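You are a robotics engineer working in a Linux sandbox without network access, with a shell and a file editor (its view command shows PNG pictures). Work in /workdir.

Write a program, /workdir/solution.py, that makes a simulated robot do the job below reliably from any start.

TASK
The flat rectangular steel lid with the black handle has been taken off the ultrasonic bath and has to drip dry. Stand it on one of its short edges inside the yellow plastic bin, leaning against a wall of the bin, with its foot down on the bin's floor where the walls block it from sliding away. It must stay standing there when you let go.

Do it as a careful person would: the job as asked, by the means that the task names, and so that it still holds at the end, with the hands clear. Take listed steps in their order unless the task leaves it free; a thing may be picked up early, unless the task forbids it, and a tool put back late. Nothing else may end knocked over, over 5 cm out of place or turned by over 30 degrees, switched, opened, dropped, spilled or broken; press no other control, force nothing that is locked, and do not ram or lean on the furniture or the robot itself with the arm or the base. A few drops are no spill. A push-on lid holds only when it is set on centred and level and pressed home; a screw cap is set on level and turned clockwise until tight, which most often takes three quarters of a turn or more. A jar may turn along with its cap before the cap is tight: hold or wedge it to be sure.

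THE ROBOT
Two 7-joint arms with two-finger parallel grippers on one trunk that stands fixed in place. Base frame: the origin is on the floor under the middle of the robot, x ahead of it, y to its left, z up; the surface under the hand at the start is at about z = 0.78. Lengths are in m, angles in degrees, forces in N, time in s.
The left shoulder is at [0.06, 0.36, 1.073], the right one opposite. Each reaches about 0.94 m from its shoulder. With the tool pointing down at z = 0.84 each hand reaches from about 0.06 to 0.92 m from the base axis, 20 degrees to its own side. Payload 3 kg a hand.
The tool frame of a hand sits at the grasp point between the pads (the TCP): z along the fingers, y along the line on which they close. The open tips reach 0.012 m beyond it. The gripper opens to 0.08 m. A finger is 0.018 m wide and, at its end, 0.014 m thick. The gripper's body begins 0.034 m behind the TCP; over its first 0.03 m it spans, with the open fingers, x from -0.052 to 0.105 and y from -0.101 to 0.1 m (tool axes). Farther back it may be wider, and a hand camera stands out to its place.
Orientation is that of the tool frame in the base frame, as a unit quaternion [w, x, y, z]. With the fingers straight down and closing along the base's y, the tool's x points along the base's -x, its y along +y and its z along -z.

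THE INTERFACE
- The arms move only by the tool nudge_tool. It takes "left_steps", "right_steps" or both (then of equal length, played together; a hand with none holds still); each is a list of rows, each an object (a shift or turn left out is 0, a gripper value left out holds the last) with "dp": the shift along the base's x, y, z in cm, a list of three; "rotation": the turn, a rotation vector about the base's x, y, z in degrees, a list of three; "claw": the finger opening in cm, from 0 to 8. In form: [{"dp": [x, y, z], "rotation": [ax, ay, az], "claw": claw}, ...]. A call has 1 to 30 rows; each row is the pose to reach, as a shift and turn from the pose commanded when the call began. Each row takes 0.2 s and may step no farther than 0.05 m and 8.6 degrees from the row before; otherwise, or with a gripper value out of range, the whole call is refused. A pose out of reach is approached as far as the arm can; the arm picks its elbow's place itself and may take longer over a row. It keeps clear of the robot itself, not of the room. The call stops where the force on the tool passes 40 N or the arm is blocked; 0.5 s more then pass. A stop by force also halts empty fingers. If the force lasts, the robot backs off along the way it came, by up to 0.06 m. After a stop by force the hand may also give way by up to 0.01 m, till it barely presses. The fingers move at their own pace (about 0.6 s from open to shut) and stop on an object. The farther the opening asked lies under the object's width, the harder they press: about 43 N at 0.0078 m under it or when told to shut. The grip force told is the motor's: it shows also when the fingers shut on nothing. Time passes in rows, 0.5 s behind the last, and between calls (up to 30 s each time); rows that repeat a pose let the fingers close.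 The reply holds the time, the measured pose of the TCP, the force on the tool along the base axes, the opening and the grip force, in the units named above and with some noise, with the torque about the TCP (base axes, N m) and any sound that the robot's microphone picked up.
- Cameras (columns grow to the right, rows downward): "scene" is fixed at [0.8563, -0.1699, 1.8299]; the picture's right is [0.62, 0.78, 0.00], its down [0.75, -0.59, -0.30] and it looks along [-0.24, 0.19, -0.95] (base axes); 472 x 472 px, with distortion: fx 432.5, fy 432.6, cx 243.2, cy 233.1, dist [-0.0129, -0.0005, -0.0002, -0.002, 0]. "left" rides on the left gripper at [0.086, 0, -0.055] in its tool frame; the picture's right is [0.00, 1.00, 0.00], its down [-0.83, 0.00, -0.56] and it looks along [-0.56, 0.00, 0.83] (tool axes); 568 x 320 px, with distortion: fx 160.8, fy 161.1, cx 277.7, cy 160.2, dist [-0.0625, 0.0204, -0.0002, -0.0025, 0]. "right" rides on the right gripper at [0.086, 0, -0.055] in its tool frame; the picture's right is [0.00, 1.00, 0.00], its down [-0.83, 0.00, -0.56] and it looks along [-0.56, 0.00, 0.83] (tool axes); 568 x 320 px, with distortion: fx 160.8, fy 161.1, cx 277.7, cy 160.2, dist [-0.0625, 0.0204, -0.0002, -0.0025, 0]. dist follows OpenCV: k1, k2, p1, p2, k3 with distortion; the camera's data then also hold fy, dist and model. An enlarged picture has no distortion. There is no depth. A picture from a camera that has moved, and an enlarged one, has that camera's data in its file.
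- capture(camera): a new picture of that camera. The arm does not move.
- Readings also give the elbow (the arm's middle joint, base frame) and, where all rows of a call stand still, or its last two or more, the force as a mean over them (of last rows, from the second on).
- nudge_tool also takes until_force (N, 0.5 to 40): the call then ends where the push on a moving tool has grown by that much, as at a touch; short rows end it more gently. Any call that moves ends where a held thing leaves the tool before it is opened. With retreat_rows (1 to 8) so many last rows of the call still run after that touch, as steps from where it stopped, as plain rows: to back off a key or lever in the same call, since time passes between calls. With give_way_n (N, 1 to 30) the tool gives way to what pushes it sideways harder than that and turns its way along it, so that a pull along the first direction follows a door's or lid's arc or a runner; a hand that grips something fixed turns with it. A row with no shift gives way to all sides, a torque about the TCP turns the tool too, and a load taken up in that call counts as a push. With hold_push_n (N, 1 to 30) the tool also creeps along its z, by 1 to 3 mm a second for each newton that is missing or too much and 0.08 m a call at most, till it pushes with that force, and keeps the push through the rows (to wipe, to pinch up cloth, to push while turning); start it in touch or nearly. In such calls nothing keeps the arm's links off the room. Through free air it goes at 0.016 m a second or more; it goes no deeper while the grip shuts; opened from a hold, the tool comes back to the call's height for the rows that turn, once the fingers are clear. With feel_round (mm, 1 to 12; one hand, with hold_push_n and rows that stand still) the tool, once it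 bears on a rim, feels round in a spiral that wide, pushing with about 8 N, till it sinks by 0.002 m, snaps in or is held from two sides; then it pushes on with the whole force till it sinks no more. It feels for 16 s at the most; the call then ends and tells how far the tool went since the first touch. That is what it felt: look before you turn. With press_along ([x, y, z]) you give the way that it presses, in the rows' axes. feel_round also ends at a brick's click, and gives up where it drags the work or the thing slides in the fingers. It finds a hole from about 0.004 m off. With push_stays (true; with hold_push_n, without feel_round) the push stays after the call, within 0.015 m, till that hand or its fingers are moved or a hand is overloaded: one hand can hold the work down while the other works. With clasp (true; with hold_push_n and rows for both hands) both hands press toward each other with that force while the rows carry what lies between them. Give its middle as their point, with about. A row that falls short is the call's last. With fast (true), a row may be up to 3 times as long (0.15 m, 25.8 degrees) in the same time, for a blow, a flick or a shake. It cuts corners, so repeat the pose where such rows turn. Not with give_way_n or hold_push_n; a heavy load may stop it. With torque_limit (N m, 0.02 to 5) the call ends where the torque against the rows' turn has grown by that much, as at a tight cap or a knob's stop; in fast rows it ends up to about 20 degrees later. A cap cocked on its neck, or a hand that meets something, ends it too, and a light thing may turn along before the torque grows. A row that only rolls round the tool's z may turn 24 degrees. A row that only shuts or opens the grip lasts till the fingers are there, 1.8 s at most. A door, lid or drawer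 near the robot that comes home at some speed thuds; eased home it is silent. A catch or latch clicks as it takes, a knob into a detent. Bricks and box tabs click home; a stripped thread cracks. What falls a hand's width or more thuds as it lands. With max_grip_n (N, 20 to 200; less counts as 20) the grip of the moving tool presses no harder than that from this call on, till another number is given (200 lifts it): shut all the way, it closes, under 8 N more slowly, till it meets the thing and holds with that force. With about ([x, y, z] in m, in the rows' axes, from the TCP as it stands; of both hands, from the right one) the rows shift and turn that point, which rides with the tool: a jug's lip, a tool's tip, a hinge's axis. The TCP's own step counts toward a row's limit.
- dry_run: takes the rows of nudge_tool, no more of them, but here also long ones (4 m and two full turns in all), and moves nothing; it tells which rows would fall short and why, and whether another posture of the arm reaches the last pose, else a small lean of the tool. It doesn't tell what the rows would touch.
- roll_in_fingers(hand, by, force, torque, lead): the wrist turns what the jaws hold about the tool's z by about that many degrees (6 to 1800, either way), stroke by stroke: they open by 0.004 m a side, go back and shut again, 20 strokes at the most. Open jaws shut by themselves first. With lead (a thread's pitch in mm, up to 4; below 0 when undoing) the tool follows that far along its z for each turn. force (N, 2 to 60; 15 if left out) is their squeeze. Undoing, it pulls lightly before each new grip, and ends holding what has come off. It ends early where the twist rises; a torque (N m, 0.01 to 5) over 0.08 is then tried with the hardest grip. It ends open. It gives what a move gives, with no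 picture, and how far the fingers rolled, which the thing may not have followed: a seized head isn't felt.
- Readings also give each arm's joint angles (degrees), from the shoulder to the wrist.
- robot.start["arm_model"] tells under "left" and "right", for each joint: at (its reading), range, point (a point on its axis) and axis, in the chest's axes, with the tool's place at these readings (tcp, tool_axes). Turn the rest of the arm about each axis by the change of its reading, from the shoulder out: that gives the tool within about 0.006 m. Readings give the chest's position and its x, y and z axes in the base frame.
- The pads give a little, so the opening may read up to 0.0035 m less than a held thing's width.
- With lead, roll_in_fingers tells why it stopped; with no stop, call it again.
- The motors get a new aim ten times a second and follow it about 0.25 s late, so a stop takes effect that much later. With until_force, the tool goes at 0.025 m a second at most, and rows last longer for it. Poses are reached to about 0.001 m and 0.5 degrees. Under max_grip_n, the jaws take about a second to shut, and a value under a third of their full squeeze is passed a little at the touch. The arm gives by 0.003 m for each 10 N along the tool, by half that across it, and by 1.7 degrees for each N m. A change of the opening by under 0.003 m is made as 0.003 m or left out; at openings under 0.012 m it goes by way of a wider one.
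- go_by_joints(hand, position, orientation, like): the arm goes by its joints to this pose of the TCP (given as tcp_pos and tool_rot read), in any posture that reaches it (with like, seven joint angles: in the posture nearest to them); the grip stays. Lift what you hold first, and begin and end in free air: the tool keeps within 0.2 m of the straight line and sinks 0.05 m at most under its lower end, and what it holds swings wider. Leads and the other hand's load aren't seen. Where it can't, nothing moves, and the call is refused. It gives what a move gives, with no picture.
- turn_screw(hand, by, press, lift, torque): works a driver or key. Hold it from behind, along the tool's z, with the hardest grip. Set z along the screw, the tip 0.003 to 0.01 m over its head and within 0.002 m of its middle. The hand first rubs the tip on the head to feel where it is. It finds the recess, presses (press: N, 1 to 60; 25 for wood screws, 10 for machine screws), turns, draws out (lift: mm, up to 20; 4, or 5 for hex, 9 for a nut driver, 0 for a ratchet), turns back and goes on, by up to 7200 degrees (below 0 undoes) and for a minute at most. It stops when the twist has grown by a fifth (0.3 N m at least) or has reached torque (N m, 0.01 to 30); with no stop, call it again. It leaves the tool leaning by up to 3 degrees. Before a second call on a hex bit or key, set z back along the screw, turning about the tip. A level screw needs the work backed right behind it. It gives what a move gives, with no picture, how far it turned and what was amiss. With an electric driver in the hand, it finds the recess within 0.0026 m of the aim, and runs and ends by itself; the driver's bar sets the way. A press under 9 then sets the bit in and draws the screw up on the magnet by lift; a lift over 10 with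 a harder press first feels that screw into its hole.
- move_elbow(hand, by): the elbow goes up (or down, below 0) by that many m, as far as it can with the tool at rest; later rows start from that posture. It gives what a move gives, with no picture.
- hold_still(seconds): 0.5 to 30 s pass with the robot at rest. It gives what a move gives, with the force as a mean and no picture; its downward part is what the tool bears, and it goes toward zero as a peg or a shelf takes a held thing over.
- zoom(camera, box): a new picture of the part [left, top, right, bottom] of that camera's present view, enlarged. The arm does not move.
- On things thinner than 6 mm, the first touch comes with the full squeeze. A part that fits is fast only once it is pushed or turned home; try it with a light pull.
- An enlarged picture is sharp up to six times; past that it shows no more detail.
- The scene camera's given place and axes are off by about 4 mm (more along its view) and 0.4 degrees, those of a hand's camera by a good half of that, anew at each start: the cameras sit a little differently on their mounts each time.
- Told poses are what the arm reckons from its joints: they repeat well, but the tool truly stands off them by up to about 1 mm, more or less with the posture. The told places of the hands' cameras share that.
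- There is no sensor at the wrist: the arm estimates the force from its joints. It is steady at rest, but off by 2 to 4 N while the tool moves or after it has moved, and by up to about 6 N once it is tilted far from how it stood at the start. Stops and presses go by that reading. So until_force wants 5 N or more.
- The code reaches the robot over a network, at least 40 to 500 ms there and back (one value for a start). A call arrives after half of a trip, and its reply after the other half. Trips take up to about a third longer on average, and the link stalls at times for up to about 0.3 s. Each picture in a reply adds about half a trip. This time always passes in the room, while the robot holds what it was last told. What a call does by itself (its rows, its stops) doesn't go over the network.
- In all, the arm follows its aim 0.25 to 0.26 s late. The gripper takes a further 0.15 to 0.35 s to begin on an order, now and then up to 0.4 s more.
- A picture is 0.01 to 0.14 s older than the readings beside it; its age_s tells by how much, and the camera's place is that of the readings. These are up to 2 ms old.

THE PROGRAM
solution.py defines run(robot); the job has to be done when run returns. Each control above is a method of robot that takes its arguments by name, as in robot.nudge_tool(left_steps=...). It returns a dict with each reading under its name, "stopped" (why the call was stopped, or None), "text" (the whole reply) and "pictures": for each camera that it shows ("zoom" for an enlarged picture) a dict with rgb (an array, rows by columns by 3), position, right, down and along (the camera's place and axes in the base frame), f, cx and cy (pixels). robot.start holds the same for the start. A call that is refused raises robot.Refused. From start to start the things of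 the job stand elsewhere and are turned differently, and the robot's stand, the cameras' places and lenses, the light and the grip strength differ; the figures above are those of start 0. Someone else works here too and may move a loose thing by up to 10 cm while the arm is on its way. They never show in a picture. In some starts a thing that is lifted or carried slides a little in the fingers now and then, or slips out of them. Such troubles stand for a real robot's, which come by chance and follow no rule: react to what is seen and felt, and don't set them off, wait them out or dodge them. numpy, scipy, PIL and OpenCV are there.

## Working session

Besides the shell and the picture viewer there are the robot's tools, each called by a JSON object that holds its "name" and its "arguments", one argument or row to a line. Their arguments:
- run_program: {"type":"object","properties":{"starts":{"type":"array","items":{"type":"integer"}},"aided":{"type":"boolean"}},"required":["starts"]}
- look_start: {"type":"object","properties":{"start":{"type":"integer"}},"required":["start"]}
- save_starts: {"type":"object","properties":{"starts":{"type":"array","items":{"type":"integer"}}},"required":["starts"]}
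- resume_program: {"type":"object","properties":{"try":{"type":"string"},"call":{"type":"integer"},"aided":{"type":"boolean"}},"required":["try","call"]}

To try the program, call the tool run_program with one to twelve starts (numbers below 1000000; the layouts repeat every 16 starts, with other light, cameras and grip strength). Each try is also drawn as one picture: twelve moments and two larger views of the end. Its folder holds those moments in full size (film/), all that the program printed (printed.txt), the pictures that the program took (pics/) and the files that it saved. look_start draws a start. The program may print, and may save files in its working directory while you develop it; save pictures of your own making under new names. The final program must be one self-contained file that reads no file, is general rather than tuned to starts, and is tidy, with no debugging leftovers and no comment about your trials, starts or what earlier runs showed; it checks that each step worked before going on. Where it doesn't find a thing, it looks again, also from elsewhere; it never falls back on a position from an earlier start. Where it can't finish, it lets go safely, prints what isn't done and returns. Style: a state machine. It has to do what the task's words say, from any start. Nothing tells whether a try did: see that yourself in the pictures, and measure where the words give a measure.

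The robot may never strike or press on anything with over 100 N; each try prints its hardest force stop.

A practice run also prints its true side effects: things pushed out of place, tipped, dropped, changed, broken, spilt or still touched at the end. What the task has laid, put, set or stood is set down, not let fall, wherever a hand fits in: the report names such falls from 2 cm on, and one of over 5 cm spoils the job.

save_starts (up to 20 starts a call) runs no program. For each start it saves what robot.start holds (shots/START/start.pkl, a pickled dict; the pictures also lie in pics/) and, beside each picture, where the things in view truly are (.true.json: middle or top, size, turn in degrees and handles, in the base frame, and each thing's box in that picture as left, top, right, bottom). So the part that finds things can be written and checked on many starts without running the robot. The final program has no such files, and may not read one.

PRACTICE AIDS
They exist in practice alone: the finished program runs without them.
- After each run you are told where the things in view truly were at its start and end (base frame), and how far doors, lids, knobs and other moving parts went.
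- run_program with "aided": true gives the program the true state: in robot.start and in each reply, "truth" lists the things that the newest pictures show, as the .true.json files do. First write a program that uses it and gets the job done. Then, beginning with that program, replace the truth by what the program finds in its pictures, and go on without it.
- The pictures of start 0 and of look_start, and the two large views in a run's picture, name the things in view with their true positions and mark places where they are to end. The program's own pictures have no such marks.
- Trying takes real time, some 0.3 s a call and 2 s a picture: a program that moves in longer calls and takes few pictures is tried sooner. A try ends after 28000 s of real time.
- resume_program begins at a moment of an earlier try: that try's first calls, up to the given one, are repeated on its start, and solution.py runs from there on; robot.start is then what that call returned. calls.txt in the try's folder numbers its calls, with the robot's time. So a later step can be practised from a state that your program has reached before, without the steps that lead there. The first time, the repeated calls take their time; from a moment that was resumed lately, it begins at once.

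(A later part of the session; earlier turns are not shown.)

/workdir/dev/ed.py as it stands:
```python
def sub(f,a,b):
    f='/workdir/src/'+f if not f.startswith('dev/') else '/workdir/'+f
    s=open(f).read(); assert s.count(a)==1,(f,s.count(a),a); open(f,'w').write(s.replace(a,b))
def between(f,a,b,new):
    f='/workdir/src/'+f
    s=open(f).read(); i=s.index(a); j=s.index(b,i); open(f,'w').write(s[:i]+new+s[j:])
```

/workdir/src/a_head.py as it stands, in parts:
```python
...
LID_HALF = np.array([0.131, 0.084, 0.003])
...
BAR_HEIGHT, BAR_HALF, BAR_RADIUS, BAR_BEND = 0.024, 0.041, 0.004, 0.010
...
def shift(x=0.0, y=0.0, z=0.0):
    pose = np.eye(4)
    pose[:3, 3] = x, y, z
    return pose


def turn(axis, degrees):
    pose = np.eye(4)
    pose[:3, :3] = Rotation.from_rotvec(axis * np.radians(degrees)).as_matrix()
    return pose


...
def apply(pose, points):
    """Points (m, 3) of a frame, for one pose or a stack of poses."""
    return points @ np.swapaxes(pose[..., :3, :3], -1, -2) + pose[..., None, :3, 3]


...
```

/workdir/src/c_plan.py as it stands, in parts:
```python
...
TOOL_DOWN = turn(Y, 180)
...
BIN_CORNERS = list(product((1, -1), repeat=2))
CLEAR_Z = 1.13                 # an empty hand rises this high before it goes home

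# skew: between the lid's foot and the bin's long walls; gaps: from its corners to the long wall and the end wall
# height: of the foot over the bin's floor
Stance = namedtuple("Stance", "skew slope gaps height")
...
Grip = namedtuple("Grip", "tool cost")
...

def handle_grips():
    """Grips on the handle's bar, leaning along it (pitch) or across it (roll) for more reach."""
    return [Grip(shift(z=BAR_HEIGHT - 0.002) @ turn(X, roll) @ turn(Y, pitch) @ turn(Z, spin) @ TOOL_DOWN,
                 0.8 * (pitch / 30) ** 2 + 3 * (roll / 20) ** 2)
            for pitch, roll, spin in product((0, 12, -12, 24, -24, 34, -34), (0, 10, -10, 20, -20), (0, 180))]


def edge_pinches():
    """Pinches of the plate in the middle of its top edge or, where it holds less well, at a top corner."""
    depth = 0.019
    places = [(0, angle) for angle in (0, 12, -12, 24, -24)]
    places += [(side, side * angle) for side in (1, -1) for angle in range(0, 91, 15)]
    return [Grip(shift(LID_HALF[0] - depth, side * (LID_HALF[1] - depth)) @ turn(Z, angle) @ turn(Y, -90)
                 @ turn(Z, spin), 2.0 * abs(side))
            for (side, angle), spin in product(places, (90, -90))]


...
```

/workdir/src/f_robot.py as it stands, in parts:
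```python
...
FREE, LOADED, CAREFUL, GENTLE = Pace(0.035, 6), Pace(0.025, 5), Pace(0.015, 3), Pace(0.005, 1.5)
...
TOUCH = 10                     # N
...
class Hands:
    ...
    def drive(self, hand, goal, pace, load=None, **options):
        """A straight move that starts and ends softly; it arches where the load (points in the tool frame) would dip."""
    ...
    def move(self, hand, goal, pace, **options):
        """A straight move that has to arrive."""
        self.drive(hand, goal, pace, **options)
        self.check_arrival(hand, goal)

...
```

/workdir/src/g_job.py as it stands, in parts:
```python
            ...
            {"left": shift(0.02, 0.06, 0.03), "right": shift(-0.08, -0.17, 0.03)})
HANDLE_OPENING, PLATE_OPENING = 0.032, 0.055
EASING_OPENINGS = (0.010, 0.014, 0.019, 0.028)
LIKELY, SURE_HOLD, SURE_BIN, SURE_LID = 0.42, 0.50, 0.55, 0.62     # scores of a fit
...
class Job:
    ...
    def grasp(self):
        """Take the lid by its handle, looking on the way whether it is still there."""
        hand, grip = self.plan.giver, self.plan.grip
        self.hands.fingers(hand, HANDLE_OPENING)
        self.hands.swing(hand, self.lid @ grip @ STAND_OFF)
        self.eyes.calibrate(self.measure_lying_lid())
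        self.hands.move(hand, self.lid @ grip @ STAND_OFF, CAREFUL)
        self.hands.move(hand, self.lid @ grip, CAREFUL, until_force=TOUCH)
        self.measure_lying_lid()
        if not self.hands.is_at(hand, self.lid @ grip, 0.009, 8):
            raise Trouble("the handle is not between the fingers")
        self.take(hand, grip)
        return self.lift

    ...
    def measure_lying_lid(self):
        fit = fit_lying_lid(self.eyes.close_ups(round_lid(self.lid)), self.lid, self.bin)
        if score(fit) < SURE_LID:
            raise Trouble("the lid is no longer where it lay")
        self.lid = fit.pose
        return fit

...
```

```bash
cd /workdir && cat src/d_view.py src/e_fit.py
```

```text
# ---------------------------------------------------------------- pictures

# correction: what to add to a camera's told place; metres, radians: how far it may still be off
Mount = namedtuple("Mount", "correction metres radians")


class View:
    """A picture with its camera, and the balls (x, y, z, radius) of the arms that may hide things in it."""

    def __init__(self, camera, picture, balls, mount):
        self.camera, self.mount = camera, mount
        self.position = np.array(picture["position"], float) + mount.correction
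        self.axes = np.array([picture["right"], picture["down"], picture["along"]], float)
        self.focal = np.array([picture["f"], picture.get("fy", picture["f"])], float)
        self.centre = np.array([picture["cx"], picture["cy"]], float) - 0.5
        self.dist = np.array(picture.get("dist", np.zeros(5)), float)
        self.size = np.array(picture["rgb"].shape[1::-1])
        self.balls = balls[np.linalg.norm(balls[:, :3] - self.position, axis=1) > balls[:, 3] + 0.012]
        rgb = cv2.GaussianBlur(np.asarray(picture["rgb"], np.float32), (0, 0), 0.9)
        self.light = np.log(rgb.mean(axis=2) + 12)
        self.yellow = (np.minimum(rgb[..., 0], 1.15 * rgb[..., 1]) - rgb[..., 2]) / (rgb.max(axis=2) + 20)

    def doubt(self, point):
        """How far off a thing at this point may seem, given how the camera sits on its mount."""
        return np.hypot(self.mount.metres, self.mount.radians * np.linalg.norm(point - self.position))

    def project(self, points):
        local = (points - self.position) @ self.axes.T
        x, y = np.moveaxis(np.clip(local[..., :2] / np.maximum(local[..., 2:], 1e-3), -4, 4), -1, 0)
        k1, k2, p1, p2, k3 = self.dist
        r2 = x * x + y * y
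        gain = 1 + r2 * (k1 + r2 * (k2 + r2 * k3))
        return self.centre + self.focal * np.stack([x * gain + 2 * p1 * x * y + p2 * (r2 + 2 * x * x),
                                                    y * gain + p1 * (r2 + 2 * y * y) + 2 * p2 * x * y], axis=-1)

    def rays(self, pixels):
        flat = (np.reshape(pixels, (-1, 1, 2)) - self.centre) / self.focal
        flat = cv2.undistortPoints(flat, np.eye(3), self.dist).reshape(-1, 2)
        return unit(np.column_stack([flat, np.ones(len(flat))]) @ self.axes)

    def at_height(self, rays, height):
        return self.position + rays * ((height - self.position[2]) / np.minimum(rays[..., 2], -1e-3))[..., None]

    def sample(self, image, pixels):
        return ndimage.map_coordinates(image, [pixels[..., 1], pixels[..., 0]], order=1, mode="nearest")

    def frames(self, points):
        pixels = self.project(points)
        ahead = (points - self.position) @ self.axes[2] > 0.02
        return ahead & np.all((pixels > 3) & (pixels < self.size - 4), axis=-1)

    def sees(self, points):
        """Which points lie in the picture and not behind an arm."""
        rays = points - self.position
        length = np.linalg.norm(rays, axis=-1, keepdims=True)
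        centres = self.balls[:, :3] - self.position
        along = (rays / length) @ centres.T
        hidden = (along > 0) & (along < length) & (dot(centres, centres) - along ** 2 < self.balls[:, 3] ** 2)
        return self.frames(points) & ~hidden.any(axis=-1)

    def crossing(self, points, frame, axis, level):
        """Where the lines of sight to the points pass a plane of the frame, and whether they do."""
        back = inverse(frame)
        ends, eye = apply(back, points), apply(back, self.position[None])[0]
        part = (level - eye[axis]) / (ends[..., axis] - eye[axis] + 1e-12)
        return eye + part[..., None] * (ends - eye), (part > 0) & (part < 1)

    def behind_lid(self, points, lid, margin=0.006):
        hidden = np.zeros(points.shape[:-1], bool)
        for face in (1, -1):
            spot, passes = self.crossing(points, lid, 2, face * (LID_HALF[2] + margin / 4))
            hidden |= passes & np.all(np.abs(spot[..., :2]) < LID_HALF[:2] + margin, axis=-1)
        return hidden

    def behind_bin(self, points, bin_pose):
        hidden = np.zeros(points.shape[:-1], bool)
        for axis, sign in product((0, 1), (1, -1)):
            spot, passes = self.crossing(points, bin_pose, axis, sign * BIN_RIM_HALF[axis])
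            top = BIN_LIP if (axis, sign) == (1, -1) else BIN_HEIGHT
            hidden |= passes & (np.abs(spot[..., 1 - axis]) < BIN_RIM_HALF[1 - axis]) & (spot[..., 2] < top + 0.003)
        return hidden

    def box(self, points):
        """The part of the picture round these points, or None if there is too little of it."""
        pixels = self.project(points)
        low = np.clip(pixels.min(axis=0), 0, self.size).astype(int)
        high = np.clip(pixels.max(axis=0), 0, self.size).astype(int)
        return [*map(int, low), *map(int, high)] if (high - low).min() > 24 else None


class Bench:
    """The bench from above: where its front edge runs, and how far it is to the nearest other thing."""

    CELL = 0.004
    LOW, HIGH = np.array([0.40, -0.70]), np.array([1.20, 0.70])

    def __init__(self, view, bin_pose, lid):
        x, y = np.meshgrid(*map(np.arange, self.LOW, self.HIGH, [self.CELL] * 2), indexing="ij")
        points = np.stack([x, y, np.full(x.shape, BENCH_Z)], axis=-1)
        seen = view.sees(points) & ~view.behind_lid(points, lid)
        seen &= ~view.behind_bin(points, bin_pose)
        seen &= box_distance(apply(inverse(bin_pose), points)[..., :2], BIN_RIM_HALF) > 0
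        seen = ndimage.binary_erosion(seen, iterations=4)
        light = view.sample(view.light, view.project(points))
        step = np.abs(ndimage.gaussian_filter(light, (0.8, 3), order=(1, 0)))
        line = (np.minimum(step, 0.02) * seen).sum(axis=1) / (seen.sum(axis=1) + 30)
        front = x[:, 0] < min(bin_pose[0, 3], lid[0, 3]) - 0.02
        self.edge = x[np.argmax(ndimage.uniform_filter1d(line, 3) * front), 0]
        things = (ndimage.gaussian_gradient_magnitude(light, 1) > 0.09) & seen & (x > self.edge + 0.02)
        things = ndimage.binary_opening(ndimage.binary_closing(things, iterations=3))
        tall = things & (x > self.edge + LOW_DEPTH)
        self.maps = np.stack([ndimage.distance_transform_edt(~marked) * self.CELL if marked.any() else np.ones(x.shape)
                              for marked in (things, tall)], axis=-1)

    def distances(self, points):
        """Level distances to the nearest thing, and to the nearest one that may be tall."""
        cells = np.clip(np.rint((points[..., :2] - self.LOW) / self.CELL).astype(int), 0,
                        np.array(self.maps.shape[:2]) - 1)
        return np.moveaxis(self.maps[cells[..., 0], cells[..., 1]], -1, 0)

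    def gap(self, points):
        anything, tall = self.distances(points)
        return np.minimum(np.hypot(anything, np.maximum(points[..., 2] - LOW_THINGS_Z, 0)), tall)


# ---------------------------------------------------------------- finding the bin and the lid

# Points along edges of a thing as one camera sees them; out points across the edge, off the thing.
# part names what they belong to, and contrast how they show: "yellow", "dark" or "any".
Edges = namedtuple("Edges", "part contrast points along out")
# match: for each part, the share of its points in sight that lie on an edge of the picture
# offsets: for each camera, how far from the fitted pose the thing seems to it
Fit = namedtuple("Fit", "pose match offsets")

# How far a fit may move a frame: along its x, y, z in m and about them in radians.
ON_BENCH = np.array([0.03, 0.03, 1e-5, 1e-5, 1e-5, 0.3])
IN_FINGERS = np.array([0.012, 0.0015, 0.012, 0.025, 0.15, 0.025])
ANYWHERE = np.array([0.02, 0.02, 0.02, 0.2, 0.2, 0.2])

# How the lid may have moved in the tool's frame.
SMALL_SLIPS = [turn(Y, angle) for angle in (6, -6, 13, -13)] + [shift(0.012), shift(-0.012), shift(z=0.012)]
LARGE_SLIPS = [turn(Y, angle) for angle in (21, -21, 30, -30)] + [shift(0.026), shift(-0.026)]

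ON_EDGE = 0.0018               # m
# The change from pixel to pixel at which an edge counts half.
FAINT = {"yellow": 0.02, "dark": 0.033, "any": 0.008}


def along_line(first, last, count):
    parts = (np.arange(count)[:, None] + 1) / (count + 1)
    return first + parts * (last - first), np.tile(unit(last - first), (count, 1))


def bin_edge_table():
    """The bin's edges: points, directions, and the normals of the two faces that meet there."""
    rows = []
    for axis, sign in product((0, 1), (1, -1)):
        normal, sideways = sign * np.eye(3)[axis], np.eye(3)[1 - axis]
        rim, base = np.append(BIN_RIM_HALF, 0), np.append(BIN_BASE_HALF, 0)
        top = BIN_LIP if (axis, sign) == (1, -1) else BIN_HEIGHT
        wall = unit(normal - Z * (rim - base)[axis] / BIN_HEIGHT)
        count = 14 if axis == 0 else 9
        for half, height, face in ((base + (rim - base) * top / BIN_HEIGHT, top, Z), (base, 0, -Z)):
            points, along = along_line(half * (normal - sideways) + height * Z,
                                       half * (normal + sideways) + height * Z, count)
            rows += [(p, a, wall, face) for p, a in zip(points, along)]
        if axis == 0:
            for end in (Y, -Y):
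                points, along = along_line(base * (normal + end), rim * (normal + end) + BIN_HEIGHT * Z, 6)
                rows += [(p, a, wall, end) for p, a in zip(points, along)]
    return [np.array(column) for column in zip(*rows)]


def handle_curve():
    """Points and directions along the middle of the handle."""
    bar = along_line(np.array([-BAR_HALF + 0.004, 0, BAR_HEIGHT]), np.array([BAR_HALF - 0.004, 0, BAR_HEIGHT]), 11)
    points, along = list(bar[0]), list(bar[1])
    for end in (1, -1):
        for angle in np.radians([30, 60, 90]):
            spoke = np.array([end * np.sin(angle), 0, np.cos(angle)])
            points.append(np.array([end * (BAR_HALF - BAR_BEND), 0, BAR_HEIGHT - BAR_BEND]) + BAR_BEND * spoke)
            along.append(np.cross(spoke, Y))
        points.append(np.array([end * BAR_HALF, 0, 0.009]))
        along.append(Z)
    return np.array(points), np.array(along)


def plate_edge_table():
    """The plate's edges: points, directions, and the normals of the two faces that meet there."""
    half, rows = LID_HALF - LID_BEVEL, []
    for axis, count in enumerate((13, 9, 1)):
        direction, first, second = np.roll(np.eye(3), -axis, axis=0)
        for one, other in product((first, -first), (second, -second)):
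            points, along = along_line(half * (one + other - direction), half * (one + other + direction), count)
            rows += [(p, a, one, other) for p, a in zip(points, along)]
    return [np.array(column) for column in zip(*rows)]


BIN_EDGES, PLATE_EDGES = bin_edge_table(), plate_edge_table()
HANDLE_POINTS, HANDLE_ALONG = handle_curve()
PLATE_RIM = np.array([(x, y, 0) for x, y in product(np.linspace(-1, 1, 9), np.linspace(-1, 1, 7))
                      if max(abs(x), abs(y)) == 1]) * LID_HALF
PLATE_FACE = np.array([(x, y, 1) for x, y in product(np.linspace(-0.88, 0.88, 13), np.linspace(-0.8, 0.8, 9))
                       if max(abs(x), abs(y)) > 0.55]) * LID_HALF


def rotate(pose, vectors):
    return vectors @ np.swapaxes(pose[..., :3, :3], -1, -2)


def bin_outline(view, poses):
    """For one pose or many: edge points, directions, ways out, and which lie on the outline."""
    points = apply(poses, BIN_EDGES[0])
    along, first, second = (rotate(poses, vectors) for vectors in BIN_EDGES[1:])
    sight = view.position - points
    out = unit(np.cross(along, sight))
    out *= np.sign(dot(out, first + second))[..., None]
    return points, along, out, dot(first, sight) * dot(second, sight) < 0


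def bin_edges(view, pose, lid):
    points, along, out, keep = bin_outline(view, pose)
    keep &= view.sees(points)
    if lid is not None:
        keep &= ~view.behind_lid(points, lid)
    sides = np.abs(BIN_EDGES[1][:, 1]) > 0.5
    return [Edges(part, "yellow", points[keep], along[keep], out[keep])
            for part, keep in (("sides", keep & sides), ("ends", keep & ~sides))]


def plate_edges(eye):
    """The plate's edges that show from this point, in the lid's frame."""
    points, along, first, second = PLATE_EDGES
    sight = unit(eye - points)
    out = np.cross(along, sight)
    shows = (np.maximum(dot(first, sight), dot(second, sight)) > 0.1) & (np.linalg.norm(out, axis=1) > 0.25)
    sides = np.abs(along[:, 0]) > 0.5
    return [Edges(part, "any", points[keep], along[keep], unit(out[keep]))
            for part, keep in (("sides", shows & sides), ("ends", shows & ~sides))]


def handle_edges(eye):
    """The outline of the handle from this point, in the lid's frame: its flanks and its two ends."""
    sight = unit(eye - HANDLE_POINTS)
    out = np.cross(HANDLE_ALONG, sight)
    keep = np.linalg.norm(out, axis=1) > 0.5
    out = np.concatenate([unit(out[keep]), -unit(out[keep])])
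    flanks = np.tile(HANDLE_POINTS[keep], (2, 1)) + BAR_RADIUS * out
    tips, ways = [], []
    for end in (X, -X):
        way = unit(end - sight[5] * (end @ sight[5]))
        last = np.argmax(-sight @ way / (sight @ sight[5]))
        for aside in (-0.5, 0.0, 0.5):
            ways.append(unit(way - sight[last] * (way @ sight[last]) + aside * np.cross(way, sight[last])))
            tips.append(HANDLE_POINTS[last] + BAR_RADIUS * ways[-1])
    tips, ways = np.array(tips), np.array(ways)
    return [Edges("handle", "dark", flanks, np.tile(HANDLE_ALONG[keep], (2, 1)), out),
            Edges("ends", "dark", tips, 0.3 * unit(np.cross(ways, eye - tips)), ways)]


def lid_edges(view, pose, bin_pose):
    eye = apply(inverse(pose), view.position[None])[0]
    edges = []
    for part, contrast, points, along, out in plate_edges(eye) + handle_edges(eye):
        points = apply(pose, points)
        keep = view.sees(points)
        if contrast == "dark":
            keep &= ~view.behind_lid(points, pose, 0.0)
        if bin_pose is not None:
            keep &= ~view.behind_bin(points, bin_pose)
        edges.append(Edges(part, contrast, points[keep], rotate(pose, along)[keep], rotate(pose, out)[keep]))
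    return edges


def edge_marks(view, edges, reach):
    """Search the picture across each edge point.

    Gives the offsets in m and the strengths of the likeliest edges, and the size of a pixel there.
    """
    pixels = view.project(edges.points)
    across = (view.project(edges.points + 1e-4 * edges.out) - pixels) / 1e-4
    lengthwise = (view.project(edges.points + 1e-4 * edges.along) - pixels) / 1e-4
    offsets = np.linspace(-reach, reach, 2 * int(reach / 0.0005) + 1)
    spread = np.linspace(-1, 1, 7) * (0.002 if edges.contrast == "dark" else 0.005)
    spots = (pixels[:, None, None] + offsets[:, None, None] * across[:, None, None]
             + spread[:, None] * lengthwise[:, None, None])
    profile = view.sample(view.yellow if edges.contrast == "yellow" else view.light, spots).mean(axis=2)
    pixel = 1 / np.linalg.norm(across, axis=1)
    width = max(np.median(pixel) / 0.0005, 1.0)
    rise = ndimage.gaussian_filter1d(profile, 0.6 * width, axis=1, order=1, mode="nearest") * width
    rise = {"yellow": -rise, "dark": rise, "any": np.abs(rise)}[edges.contrast] / FAINT[edges.contrast]
    peaks = np.where((rise == ndimage.maximum_filter1d(rise, 5, axis=1)) & (rise > 0), rise, 0)
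    peaks[:, [0, -1]] = 0
    best = np.argsort(-peaks, axis=1)[:, :4]
    peaks = np.take_along_axis(peaks, best, axis=1)
    return offsets[best], peaks ** 2 / (1 + peaks ** 2) * np.sqrt(peaks / (peaks[:, :1] + 1e-9)), pixel


def moved(pose, change):
    step = shift(*change[:3])
    step[:3, :3] = Rotation.from_rotvec(change[3:6]).as_matrix()
    return pose @ step


def fit_edges(views, edges_of, pose, freedom, reaches=(0.016, 0.008, 0.005)):
    """Move a frame till a thing's edges lie on edges of the pictures; each camera may be a little off."""
    freedom = np.concatenate([freedom, np.repeat([view.doubt(pose[:3, 3]) for view in views], 3)])
    total, match = np.zeros(len(freedom)), {}
    for reach in reaches:
        found = []
        for index, view in enumerate(views):
            seeming = shift(*total[6:].reshape(-1, 3)[index]) @ pose
            for edges in edges_of(view, seeming):
                if len(edges.points):
                    out = edges.out @ pose[:3, :3]
                    slopes = np.hstack([out, np.cross(apply(inverse(seeming), edges.points), out),
                                        np.kron(np.eye(len(views))[index], edges.out)])
                    found.append((np.full(len(out), edges.part), slopes, *edge_marks(view, edges, reach)))
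        if not found:
            return Fit(pose, {}, {})
        parts, slopes, offsets, strengths, pixel = map(np.concatenate, zip(*found))
        change = np.zeros(len(freedom))
        for blur in np.geomspace(reach / 2, max(reach / 6, 0.001), 8):
            weights = strengths * np.exp(-0.5 * ((offsets - (slopes @ change)[:, None]) / blur) ** 2)
            weights /= (weights.sum(axis=1, keepdims=True) + 0.15) * (0.002 ** 2 + pixel[:, None] ** 2)
            change = np.linalg.solve(slopes.T @ (weights.sum(axis=1)[:, None] * slopes) + np.diag(freedom ** -2.0),
                                     slopes.T @ dot(weights, offsets) - total / freedom ** 2)
        pose, total = moved(pose, change), total + change
        near = np.abs(offsets - (slopes @ change)[:, None]) < ON_EDGE + 0.7 * pixel[:, None]
        hits = (strengths * near).max(axis=1)
        match = {part: (hits[parts == part].sum() + 1) / ((parts == part).sum() + 2) * len(hits) / (len(hits) + 4)
                 for part in set(parts)}
    return Fit(pose, match, dict(zip((view.camera for view in views), total[6:].reshape(-1, 3))))


def score(fit):
    """From 0 to 1; a thing scores well only if all its parts in sight do."""
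    return np.prod(list(fit.match.values())) ** (1 / len(fit.match)) if fit.match else 0.0


def plainness(views, lid, bin_pose):
    """The share of the plate's face in sight that shows no edges, as it should."""
    points = apply(lid, PLATE_FACE)
    around = points[:, None] + 0.005 * rotate(lid, np.array([X, -X, Y, -Y]))
    plain = [False]
    for view in views:
        seen = view.sees(points) & ~view.behind_bin(points, bin_pose)
        plain.extend(np.ptp(view.sample(view.light, view.project(around)), axis=1)[seen] < 0.12)
    return np.mean(plain)


def fit_bin(views, pose, lid=None):
    return fit_edges(views, lambda view, pose: bin_edges(view, pose, lid), pose, ON_BENCH)


def fit_bin_either_way(views, pose, lid):
    """The bin's low front is hard to tell from its back, so the fit turns it round only for a clear gain."""
    same, turned = fit_bin(views, pose, lid), fit_bin(views, pose @ END_FOR_END, lid)
    return turned if score(turned) > score(same) + 0.015 else same


def fit_lid(views, pose, freedom, bin_pose=None):
    return fit_edges(views, lambda view, pose: lid_edges(view, pose, bin_pose), pose, freedom)


def fit_lying_lid(views, pose, bin_pose):
    """The lid where it lies: flat on the bench, unless another pose fits clearly better."""
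    free = fit_lid(views, pose, ANYWHERE, bin_pose)
    flat = fit_lid(views, laid_flat(free.pose), ON_BENCH, bin_pose)
    return flat if score(flat) > score(free) - 0.06 else free


def fit_held_lid(views, tool, hold, bin_pose):
    """The lid in the fingers, where it may have slid or swung about the line on which they close."""
    lid = inverse(hold)

    def fit_from(slip):
        return fit_edges(views, lambda view, pose: lid_edges(view, pose @ lid, bin_pose), tool @ slip, IN_FINGERS)

    unmoved = fit_from(np.eye(4))
    best = max(map(fit_from, SMALL_SLIPS), key=score)
    if max(score(best), score(unmoved)) < 0.65:
        best = max(best, *map(fit_from, LARGE_SLIPS), key=score)
    best = unmoved if score(unmoved) > score(best) - 0.03 else best
    return best._replace(pose=best.pose @ lid)


def within_reach(points):
    return (np.abs(points[..., 0] - 0.80) < 0.32) & (np.abs(points[..., 1]) < 0.62)


def search_bin(view):
    """The best fit of the bin to the large yellow patches of a picture, or None."""
    labels, count = ndimage.label(ndimage.binary_opening(view.yellow > 0.28, iterations=2))
    sizes = ndimage.sum_labels(np.ones(labels.shape), labels, np.arange(1, count + 1))
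    fits = []
    for label in np.argsort(-sizes)[:3] + 1:
        middle = view.at_height(view.rays(np.argwhere(labels == label).mean(axis=0)[::-1]), BENCH_Z + 0.07)[0]
        area = sizes[label - 1] * np.sum((middle - view.position) ** 2) / view.focal.prod()
        if area < 0.006 or not within_reach(middle):
            continue
        steps = np.arange(-0.048, 0.049, 0.012)
        places = np.array([shift(middle[0] + x, middle[1] + y, BENCH_Z) for x, y in product(steps, steps)])
        poses = (places[:, None] @ np.array([turn(Z, yaw) for yaw in range(0, 360, 6)])).reshape(-1, 4, 4)
        points, _, out, outline = bin_outline(view, poses)
        inner, outer = (view.sample(view.yellow, view.project(points + way * 0.008 * out)) > 0.28 for way in (-1, 1))
        cover = (outline & inner & ~outer).sum(axis=1) / outline.sum(axis=1)
        for pose in poses[np.argsort(-cover)[:4]]:
            fits += [fit_bin([view], pose), fit_bin([view], pose @ END_FOR_END)]
    return max(fits, key=score, default=None)


def dark_bars(view):
    """Rays to the two ends of each dark streak that could be the handle."""
    depth = (view.position[2] - BENCH_Z) / max(-view.axes[2, 2], 0.5)
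    size = int(0.014 * view.focal[0] / depth) * 2 + 5
    disc = cv2.getStructuringElement(cv2.MORPH_ELLIPSE, (size, size))
    hollow = cv2.morphologyEx(view.light, cv2.MORPH_BLACKHAT, disc)
    bars = []
    for level in (0.3, 0.55):
        labels, _ = ndimage.label(hollow > level, np.ones((3, 3)))
        for label, part in enumerate(ndimage.find_objects(labels), 1):
            pixels = (np.argwhere(labels[part] == label) + [part[0].start, part[1].start])[:, ::-1].astype(float)
            if len(pixels) < 20:
                continue
            middle = pixels.mean(axis=0)
            axis = np.linalg.eigh(np.cov(pixels.T))[1][:, 1]
            extent = (pixels - middle) @ axis
            rays = view.rays(middle + np.outer([extent.min(), extent.max()], axis))
            ends = view.at_height(rays, BENCH_Z + 0.05)
            if 0.04 < np.linalg.norm(ends[1] - ends[0]) < 0.14 and within_reach(ends).all() and view.sees(ends).any():
                bars.append(rays)
    return bars


def lids_under_bar(view, rays, heights, pitches, rolls):
    """Poses of the lid that would show its handle's bar along these rays."""
    grid = np.meshgrid(heights, np.radians(pitches), np.radians(rolls))
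    heights, pitches, rolls = (part.ravel()[:, None] for part in grid)
    middle = view.at_height(unit(rays.sum(axis=0))[None], heights[:, 0])
    normal = unit(np.cross(*rays))
    level = unit(np.cross(normal, Z))
    x = np.cos(pitches) * level + np.sin(pitches) * np.cross(level, normal)
    y = unit(np.cross(Z, x))
    y = np.cos(rolls) * y + np.sin(rolls) * np.cross(x, y)
    poses = np.tile(np.eye(4), (len(x), 1, 1))
    poses[:, :3] = np.stack([x, y, np.cross(x, y), middle - (BAR_HEIGHT - 0.002) * np.cross(x, y)], axis=-1)
    return poses


def lid_likeness(views, poses):
    """A quick score for many poses: a dark handle on a lighter ground, and edges round the plate."""
    likeness, count = np.zeros(len(poses)), np.full(len(poses), 0.3)
    handle = apply(poses, HANDLE_POINTS)
    rim = apply(poses, PLATE_RIM)
    for view in views:
        out = unit(np.cross(rotate(poses, HANDLE_ALONG), view.position - handle))
        light = [view.sample(view.light, view.project(handle + way * out)) for way in (0, 0.011, -0.011)]
        dark = np.clip(np.minimum(light[1], light[2]) - light[0], 0, 0.6).mean(axis=1) / 0.6
        steep = ndimage.maximum_filter(ndimage.gaussian_gradient_magnitude(view.light, 1), 3)
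        edged = np.minimum(view.sample(steep, view.project(rim)) / 0.03, 1).mean(axis=1)
        seen = view.sees(handle[:, 5]) & (dot(poses[:, :3, 2], view.position - poses[:, :3, 3]) > 0)
        likeness += seen * (dark + 0.7 * edged)
        count += seen
    return likeness / count


def search_flat_lid(view, bin_pose):
    """The best fit of the lid lying on the bench, or None."""
    height = BENCH_Z + LID_HALF[2] + BAR_HEIGHT - 0.002
    poses = [lids_under_bar(view, rays, [height], [0], [0])[0] for rays in dark_bars(view)]
    best = np.argsort(-lid_likeness([view], np.array(poses)))[:6] if poses else []
    return max((fit_lid([view], poses[i], ON_BENCH, bin_pose) for i in best), key=score, default=None)


def search_standing_lid(views, bin_pose):
    """The best fit of the lid leaning in the bin."""
    poses = [across_corner(bin_pose, corner, stance) for corner, stance in product(BIN_CORNERS, (STANDING, SLID_DOWN))]
    return max((fit_lid(views, pose, ANYWHERE, bin_pose) for pose in poses), key=score)


def search_tilted_lid(views, bin_pose):
    """The best fit of the lid lying anyhow with its handle in sight, or None."""
    guesses = []
    for view in views:
        for rays in dark_bars(view):
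            poses = lids_under_bar(view, rays, np.arange(0.80, 0.97, 0.01), range(-60, 61, 10), range(-60, 61, 12))
            lowest = apply(poses, LID_POINTS)[..., 2].min(axis=1)
            poses = poses[(lowest > BENCH_Z - 0.012) & (lowest < BENCH_Z + BIN_HEIGHT + 0.012)]
            scores = lid_likeness(views, poses)
            guesses += [(scores[i], poses[i]) for i in np.argsort(-scores)[:6]]
    guesses.sort(key=lambda guess: -guess[0])
    return max((fit_lid(views, pose, ANYWHERE, bin_pose) for _, pose in guesses[:18]), key=score, default=None)


def bin_guesses(views, last):
    """Poses at which the bin may stand, the cheapest to find first."""
    if last is not None:
        yield last
    yield from (fit.pose for fit in map(search_bin, views) if fit)


def lid_guesses(views, bin_pose):
    """Poses at which the lid may lie, the cheapest to find first."""
    yield from (fit.pose for fit in (search_flat_lid(view, bin_pose) for view in views) if fit)
    yield search_standing_lid(views, bin_pose).pose
    yield from (fit.pose for fit in [search_tilted_lid(views, bin_pose)] if fit)
```

```bash
cd /workdir && grep -v "^    #" runs/028_start76/out.txt | cut -c1-210 | grep -E "STATE (grasp|lift|hand_over)|Setback|PLAN|w=0.007|n=6 p=\[0.[78][0-9]*, 0.3[0-9]*, 0.80|n=11" | sed -n 1,60p
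```

```text
  PLAN left cost 5.39 gripz [-0.21, -0.17, -0.96] meet [0.7, 0.26, 0.99] yaw -140 pinch [0.112, 0.0] dir [-0.91, 0.41] edge 0.620 cpu 9.1
STATE grasp
Setback in grasp: the lid is no longer where it lay
  PLAN left cost 8.87 gripz [-0.41, -0.31, -0.86] meet [0.7, 0.26, 0.99] yaw -140 pinch [0.112, 0.065] dir [-0.5, -0.87] edge 0.624 cpu 8.8
STATE grasp
  #35 nudge_tool t=67.2 left n=6 p=[0.7851, 0.3189, 0.8096] F=[-2.7, 0.0, 9.0] w=0.0316 g=0.1 q=[6, 46, -3, 96, -52, 24, 49]  ey=0.333 
  #39 nudge_tool t=71.0 left n=2 p=[0.7849, 0.3198, 0.8065] F=[-1.4, 0.2, 5.5] w=0.0074 g=35.9 q=[6, 46, -3, 95, -52, 25, 48]  ey=0.334 
STATE lift
  #40 nudge_tool t=72.9 left n=11 p=[0.786, 0.3209, 0.8828] F=[1.3, -0.2, -1.0] w=0.0 g=27.6 q=[4, 37, 0, 99, -48, 29, 42]  ey=0.341 stopped in row 6 (left hand): the held thing left the tool; the commanded pos
Setback in lift: the left hand did not arrive: stopped in row 6 (left hand): the held thing left the tool; the commanded pose is now the measured one
  PLAN left cost 9.03 gripz [-0.41, -0.31, -0.86] meet [0.7, 0.26, 0.99] yaw -140 pinch [0.112, 0.065] dir [-0.5, -0.87] edge 0.624 cpu 8.0
STATE grasp
  #58 nudge_tool t=107.2 left n=6 p=[0.7904, 0.3295, 0.8097] F=[-1.9, -2.2, 6.4] w=0.0316 g=0.1 q=[5, 46, -2, 94, -51, 25, 48]  ey=0.338 
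  #62 nudge_tool t=111.0 left n=2 p=[0.7897, 0.3303, 0.8065] F=[-2.1, -0.8, 4.9] w=0.0074 g=36.2 q=[5, 47, -3, 94, -52, 25, 48]  ey=0.337 
STATE lift
  #63 nudge_tool t=114.0 left n=11 p=[0.7907, 0.3309, 0.9468] F=[-0.1, -0.2, -1.3] w=0.0 g=27.7 q=[2, 32, 3, 98, -43, 35, 36]  ey=0.348 stopped in row 11 (left hand): the held thing left the tool; the commanded
Setback in lift: the left hand did not arrive: stopped in row 11 (left hand): the held thing left the tool; the commanded pose is now the measured one
  PLAN left cost 9.22 gripz [-0.41, -0.31, -0.86] meet [0.7, 0.26, 0.99] yaw -140 pinch [0.112, 0.065] dir [-0.5, -0.87] edge 0.624 cpu 8.0
STATE grasp
  #81 nudge_tool t=148.2 left n=6 p=[0.7895, 0.3382, 0.8098] F=[-0.2, -1.7, -0.1] w=0.0319 g=0.0 q=[6, 46, -4, 95, -50, 25, 47]  ey=0.337 stopped in row 6 (left hand): the force on the tool changed by as much a
Setback in grasp: the left hand did not arrive: stopped in row 6 (left hand): the force on the tool changed by as much as was asked; the commanded pose now lies on the row's line, as far along as the tool got
  PLAN left cost 9.21 gripz [-0.41, -0.31, -0.86] meet [0.7, 0.26, 0.99] yaw -140 pinch [0.112, 0.065] dir [-0.5, -0.87] edge 0.624 cpu 6.8
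STATE grasp
  #98 nudge_tool t=180.7 left n=6 p=[0.7908, 0.3388, 0.8098] F=[-2.6, -1.1, 2.9] w=0.0319 g=0.1 q=[6, 46, -4, 94, -49, 25, 46]  ey=0.336 stopped in row 6 (left hand): the force on the tool changed by as much as
Setback in grasp: the left hand did not arrive: stopped in row 6 (left hand): the force on the tool changed by as much as was asked; the commanded pose now lies on the row's line, as far along as the tool got
  PLAN left cost 10.49 gripz [-0.21, -0.33, -0.92] meet [0.7, 0.26, 0.99] yaw -60 pinch [0.112, -0.065] dir [-0.97, 0.26] edge 0.624 cpu 6.2
STATE grasp
  #115 nudge_tool t=212.9 left n=6 p=[0.7915, 0.3386, 0.8091] F=[-0.4, -1.0, 2.5] w=0.0319 g=0.0 q=[8, 49, -4, 87, -30, 39, 30]  ey=0.326 stopped in row 6 (left hand): the force on the tool changed by as much a
Setback in grasp: the left hand did not arrive: stopped in row 6 (left hand): the force on the tool changed by as much as was asked; the commanded pose now lies on the row's line, as far along as the tool got
  PLAN left cost 10.46 gripz [-0.21, -0.33, -0.92] meet [0.7, 0.26, 0.99] yaw -60 pinch [0.112, -0.065] dir [-0.97, 0.26] edge 0.624 cpu 8.5
STATE grasp
  #132 nudge_tool t=247.1 left n=6 p=[0.7906, 0.3382, 0.8093] F=[-0.4, 0.0, 2.3] w=0.0319 g=0.0 q=[8, 49, -4, 88, -30, 38, 31]  ey=0.326 stopped in row 6 (left hand): the force on the tool changed by as much as
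Setback in grasp: the left hand did not arrive: stopped in row 6 (left hand): the force on the tool changed by as much as was asked; the commanded pose now lies on the row's line, as far along as the tool got
  PLAN left cost 10.46 gripz [-0.21, -0.33, -0.92] meet [0.7, 0.26, 0.99] yaw -60 pinch [0.112, -0.065] dir [-0.97, 0.26] edge 0.624 cpu 7.9
STATE grasp
  #149 nudge_tool t=280.6 left n=6 p=[0.7911, 0.3395, 0.8088] F=[-3.9, -2.1, 7.0] w=0.0319 g=0.1 q=[7, 49, -4, 88, -30, 38, 30]  ey=0.328 
  #153 nudge_tool t=284.7 left n=2 p=[0.7917, 0.3423, 0.8056] F=[-1.3, -0.5, 3.5] w=0.0074 g=36.1 q=[7, 49, -4, 87, -30, 39, 30]  ey=0.328 
STATE lift
  #154 nudge_tool t=287.9 left n=11 p=[0.7919, 0.3404, 0.9488] F=[-0.3, 0.4, -2.1] w=0.0074 g=36.0 q=[7, 36, -2, 88, -26, 50, 24]  ey=0.332 
  #155 nudge_tool t=293.7 left n=25 p=[0.6981, 0.2746, 1.0122] F=[1.3, 1.6, -3.7] w=0.0074 g=36.5 q=[5, 25, -4, 93, 27, 73, 103]  ey=0.349 
STATE hand_over
  #187 nudge_tool t=348.6 right n=11 p=[0.7254, 0.0411, 1.0347] F=[-0.7, -0.3, -1.6] w=0.0059 g=35.7 q=[41, 34, -13, 81, 9, 47, 38]   
```

```bash
cd /workdir && cat > dev/t_slips.py <<'E'
import glob,re,sys
for d in sorted(glob.glob('/workdir/runs/*/out.txt')):
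    t=open(d).read(); out=[]
    for part in t.split('STATE choose')[1:]:
        m=re.search(r'PLAN (\w)\w+ cost ([\d.]+) gripz \[([^\]]*)\]',part)
        if not m: continue
        g=[float(x) for x in m[3].split(',')]
        s=re.search(r'Setback in (\w+): (.*)',part)
        if 'STATE lift' not in part: continue
        gz=re.search(r'w=0.00[5-9]\d* g=([\d.]+)',part)
        out.append((abs(g[0]),abs(g[1]),gz and gz[1],(s[1]+('-slip' if 'left the tool' in s[2] or 'slipped' in s[2] else '')) if s else 'ok'))
    if any(o[1]>0.1 or 'slip' in o[3] for o in out): print(d.split('/')[-2],out)
E
python dev/t_slips.py
```

```text
011_start24 [(0.0, 0.0, '21.2', 'lift-slip'), (0.0, 0.0, '21.2', 'carry-slip'), (0.0, 0.0, '21.2', 'lift-slip'), (0.0, 0.0, '20.9', 'carry-slip'), (0.21, 0.0, '21.0', 'hand_over'), (0.0, 0.0, '21.3', 'lower')]
011_start26 [(0.41, 0.16, '43.9', 'ok')]
011_start27 [(0.0, 0.0, '24.4', 'lift-slip'), (0.0, 0.0, '24.0', 'lower')]
011_start29 [(0.56, 0.28, '27.9', 'lift-slip'), (0.56, 0.28, '28.5', 'lower'), (0.56, 0.28, '27.7', 'lift-slip')]
012_start24 [(0.21, 0.0, '21.1', 'lift-slip'), (0.21, 0.0, '20.9', 'ok')]
013_start29 [(0.21, 0.0, '27.8', 'lift-slip'), (0.21, 0.0, '28.1', 'ok')]
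013_start33 [(0.0, 0.17, '42.3', 'ok')]
013_start34 [(0.41, 0.0, '22.2', 'lift-slip'), (0.41, 0.0, '22.0', 'ok')]
013_start37 [(0.21, 0.0, '38.8', 'lift-slip'), (0.21, 0.0, '39.6', 'ok')]
013_start39 [(0.41, 0.16, '42.9', 'ok')]
014_start0 [(0.21, 0.0, '42.9', 'carry'), (0.0, 0.0, '43.3', 'lift-slip'), (0.0, 0.0, '42.8', 'ok')]
014_start1 [(0.0, 0.0, '33.6', 'carry'), (0.0, 0.0, '34.7', 'lift-slip'), (0.0, 0.0, '33.6', 'ok')]
014_start13 [(0.21, 0.0, '35.4', 'carry'), (0.21, 0.17, '36.4', 'lift-slip'), (0.0, 0.17, '36.1', 'ok')]
015_start13 [(0.56, 0.28, '36.3', 'lower')]
015_start8 [(0.0, 0.0, '43.9', 'lift-slip'), (0.0, 0.0, '44.1', 'lift-slip'), (0.0, 0.0, '44.1', 'lift-slip'), (0.0, 0.0, '44.4', 'lower'), (0.0, 0.0, '43.7', 'ok')]
016_start12 [(0.21, 0.17, '30.8', 'lift'), (0.21, 0.17, '30.9', 'ok')]
016_start13 [(0.21, 0.0, '36.3', 'lift'), (0.0, 0.0, '36.1', 'lift-slip'), (0.0, 0.0, '35.7', 'lift-slip'), (0.0, 0.0, '35.8', 'ok')]
016_start7 [(0.41, 0.16, '21.2', 'lift')]
017_start54 [(0.21, 0.17, '26.8', 'ok')]
017_start55 [(0.41, 0.16, '40.6', 'ok')]
017_start59 [(0.0, 0.0, '32.6', 'lift-slip'), (0.21, 0.0, '31.9', 'ok')]
018_start0 [(0.21, 0.0, '43.1', 'lift-slip'), (0.0, 0.0, '43.2', 'carry')]
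022_start13 [(0.0, 0.17, '36.1', 'survey')]
023_start13 [(0.0, 0.17, '36.1', 'lift-slip'), (0.0, 0.17, '36.1', 'ok')]
024_start70 [(0.21, 0.17, '36.9', 'ok')]
024_start71 [(0.41, 0.16, '40.2', 'ok')]
027_start77 [(0.41, 0.0, '27.4', 'lift-slip'), (0.41, 0.0, '28.1', 'lift-slip'), (0.41, 0.0, '28.2', 'lift-slip'), (0.41, 0.0, '27.6', 'carry-slip'), (0.0, 0.17, '27.9', 'ok')]
028_start76 [(0.41, 0.31, '35.9', 'lift-slip'), (0.41, 0.31, '36.2', 'lift-slip'), (0.21, 0.33, '36.1', 'ok')]
028_start81 [(0.0, 0.17, '39.6', 'ok')]
```

```bash
cd /workdir && python - <<'E'
import sys; sys.path.insert(0,'dev')
from ed import *
between('c_plan.py','def handle_grips():','def edge_pinches():','''def handle_grip(pitch, roll, spin):
    """A grip on the handle's bar, drawn back where the open fingertips would scrape the plate."""
    tool = shift(z=BAR_HEIGHT - 0.002) @ turn(X, roll) @ turn(Y, pitch) @ turn(Z, spin) @ TOOL_DOWN
    scrape = max(LID_HALF[2] + 0.001 - apply(tool, OPEN_TIPS)[:, 2].min(), 0.0)
    return Grip(tool @ shift(z=scrape / tool[2, 2]), 0.8 * (pitch / 30) ** 2 + 3 * (roll / 20) ** 2)


def handle_grips():
    """The hand may lean along the bar (pitch) or across it (roll) for more reach."""
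    return [handle_grip(*angles) for angles in product((0, 12, -12, 24, -24, 34, -34), (0, 10, -10, 20, -20), (0, 180))]


''')
sub('c_plan.py','''CLEAR_Z = 1.13                 # an empty hand rises this high before it goes home
''','''CLEAR_Z = 1.13                 # an empty hand rises this high before it goes home
HANDLE_OPENING, PLATE_OPENING = 0.032, 0.055
OPEN_TIPS = np.array([(x, y, 1) for x, y in product((1, -1), repeat=2)]) * (0.009, HANDLE_OPENING / 2 + 0.014, 0.012)
''')
sub('g_job.py','''HANDLE_OPENING, PLATE_OPENING = 0.032, 0.055
''','')
sub('g_job.py','''        self.hands.move(hand, self.lid @ grip, CAREFUL, until_force=TOUCH)
        self.measure_lying_lid()''','''        self.hands.drive(hand, self.lid @ grip, CAREFUL, until_force=TOUCH)
        self.measure_lying_lid()''')
E
cat dev/t_vis.py | head -30; cat dev/draw.py | head -20
```

```text
import sys,time; sys.path.insert(0,'/workdir/dev')
from common import *
exec(source())
from PIL import Image
np.set_printoptions(precision=1,suppress=True,linewidth=200)
def balls_of(arms,J,W=None):
    out=[]
    for h in HANDS:
        j=np.radians(J[h])[None]; f=finger_balls(W[h] if W else 0.03)
        out+=[np.column_stack([arms[h].balls(j)[0],BALL_RADII]),np.column_stack([apply(arms[h].forward(j)[0][0],f[:,:3]),f[:,3]])]
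    return np.concatenate(out)
def mk(cam,pic,B): return View(cam,pic,B,Mount(0,0.004,0.007) if cam=='scene' else Mount(0,0.0018,0.005))
def err(P,T,mod=180): return np.round([*(1000*(P[:2,3]-T['centre'][:2])),(heading(P)-T['yaw']+mod/2)%mod-mod/2],1)
def ms(f): return '/'.join(f'{f.match.get(k,-1):.2f}' for k in ('handle','sides','ends'))
if __name__=='__main__':
  for i in map(int,sys.argv[1:]):
    s=start(i); T=truth(i); arms={h:Arm(s,h) for h in HANDS}
    B=balls_of(arms,{h:s[h+'_joint angles'] for h in HANDS},{h:.08 for h in HANDS})
    out=[i]; V=[mk(c,s['pictures'][c],B) for c in ('scene','right','left')]; t=time.time()
    for v in V:
        b=search_bin(v); l=search_flat_lid(v,b and b.pose)
        if b: b=max((fit_bin(V,b.pose@e) for e in (np.eye(4),END_FOR_END)),key=score)
        if l: l=fit_lid(V,l.pose,ON_BENCH,b and b.pose)
        out+=['|',v.camera[0]]+(['B',err(b.pose,T['parts bin'],360),f'{score(b):.2f}'] if b else ['noB'])+(['L',err(l.pose,T['bath lid']),ms(l)] if l else ['noL'])
    print(*out,f'{time.time()-t:.1f}s',flush=True)
import sys,time; sys.path.insert(0,'/workdir/dev')
from t_vis import *
def overlay(pic,v,items,k=2,label=''):
    im=cv2.resize(np.ascontiguousarray(pic['rgb']),None,fx=k,fy=k,interpolation=cv2.INTER_CUBIC)
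    for edges,col in items:
        for e in edges:
            for p in v.project(e.points): cv2.circle(im,tuple(int(round(((c+.5)*k-.5)*16)) for c in p),20,col,-1,cv2.LINE_AA,4)
    cv2.putText(im,label,(4,16),0,.5,(255,255,0),1)
    return im
def sheet(tiles,n,name='z'):
    h=max(t.shape[0] for t in tiles); w=max(t.shape[1] for t in tiles)
    tiles=[np.pad(t,((0,h-t.shape[0]),(0,w-t.shape[1]),(0,0))) for t in tiles]
    while len(tiles)%n: tiles.append(tiles[0]*0)
    Image.fromarray(np.vstack([np.hstack(tiles[k:k+n]) for k in range(0,len(tiles),n)])).save(f'/workdir/pics/{name}.png')
if __name__=='__main__':
  tiles=[]
  for a in sys.argv[1:]:
    n,tag,cam=a.split(':'); d=glob.glob(f'runs/01*_start{n}')[0]
    s=start(int(n)%16); arms={h:Arm(s,h) for h in HANDS}
    for e in pickle.load(open(glob.glob(d+'/**/log.pkl',recursive=True)[0],'rb')):
```

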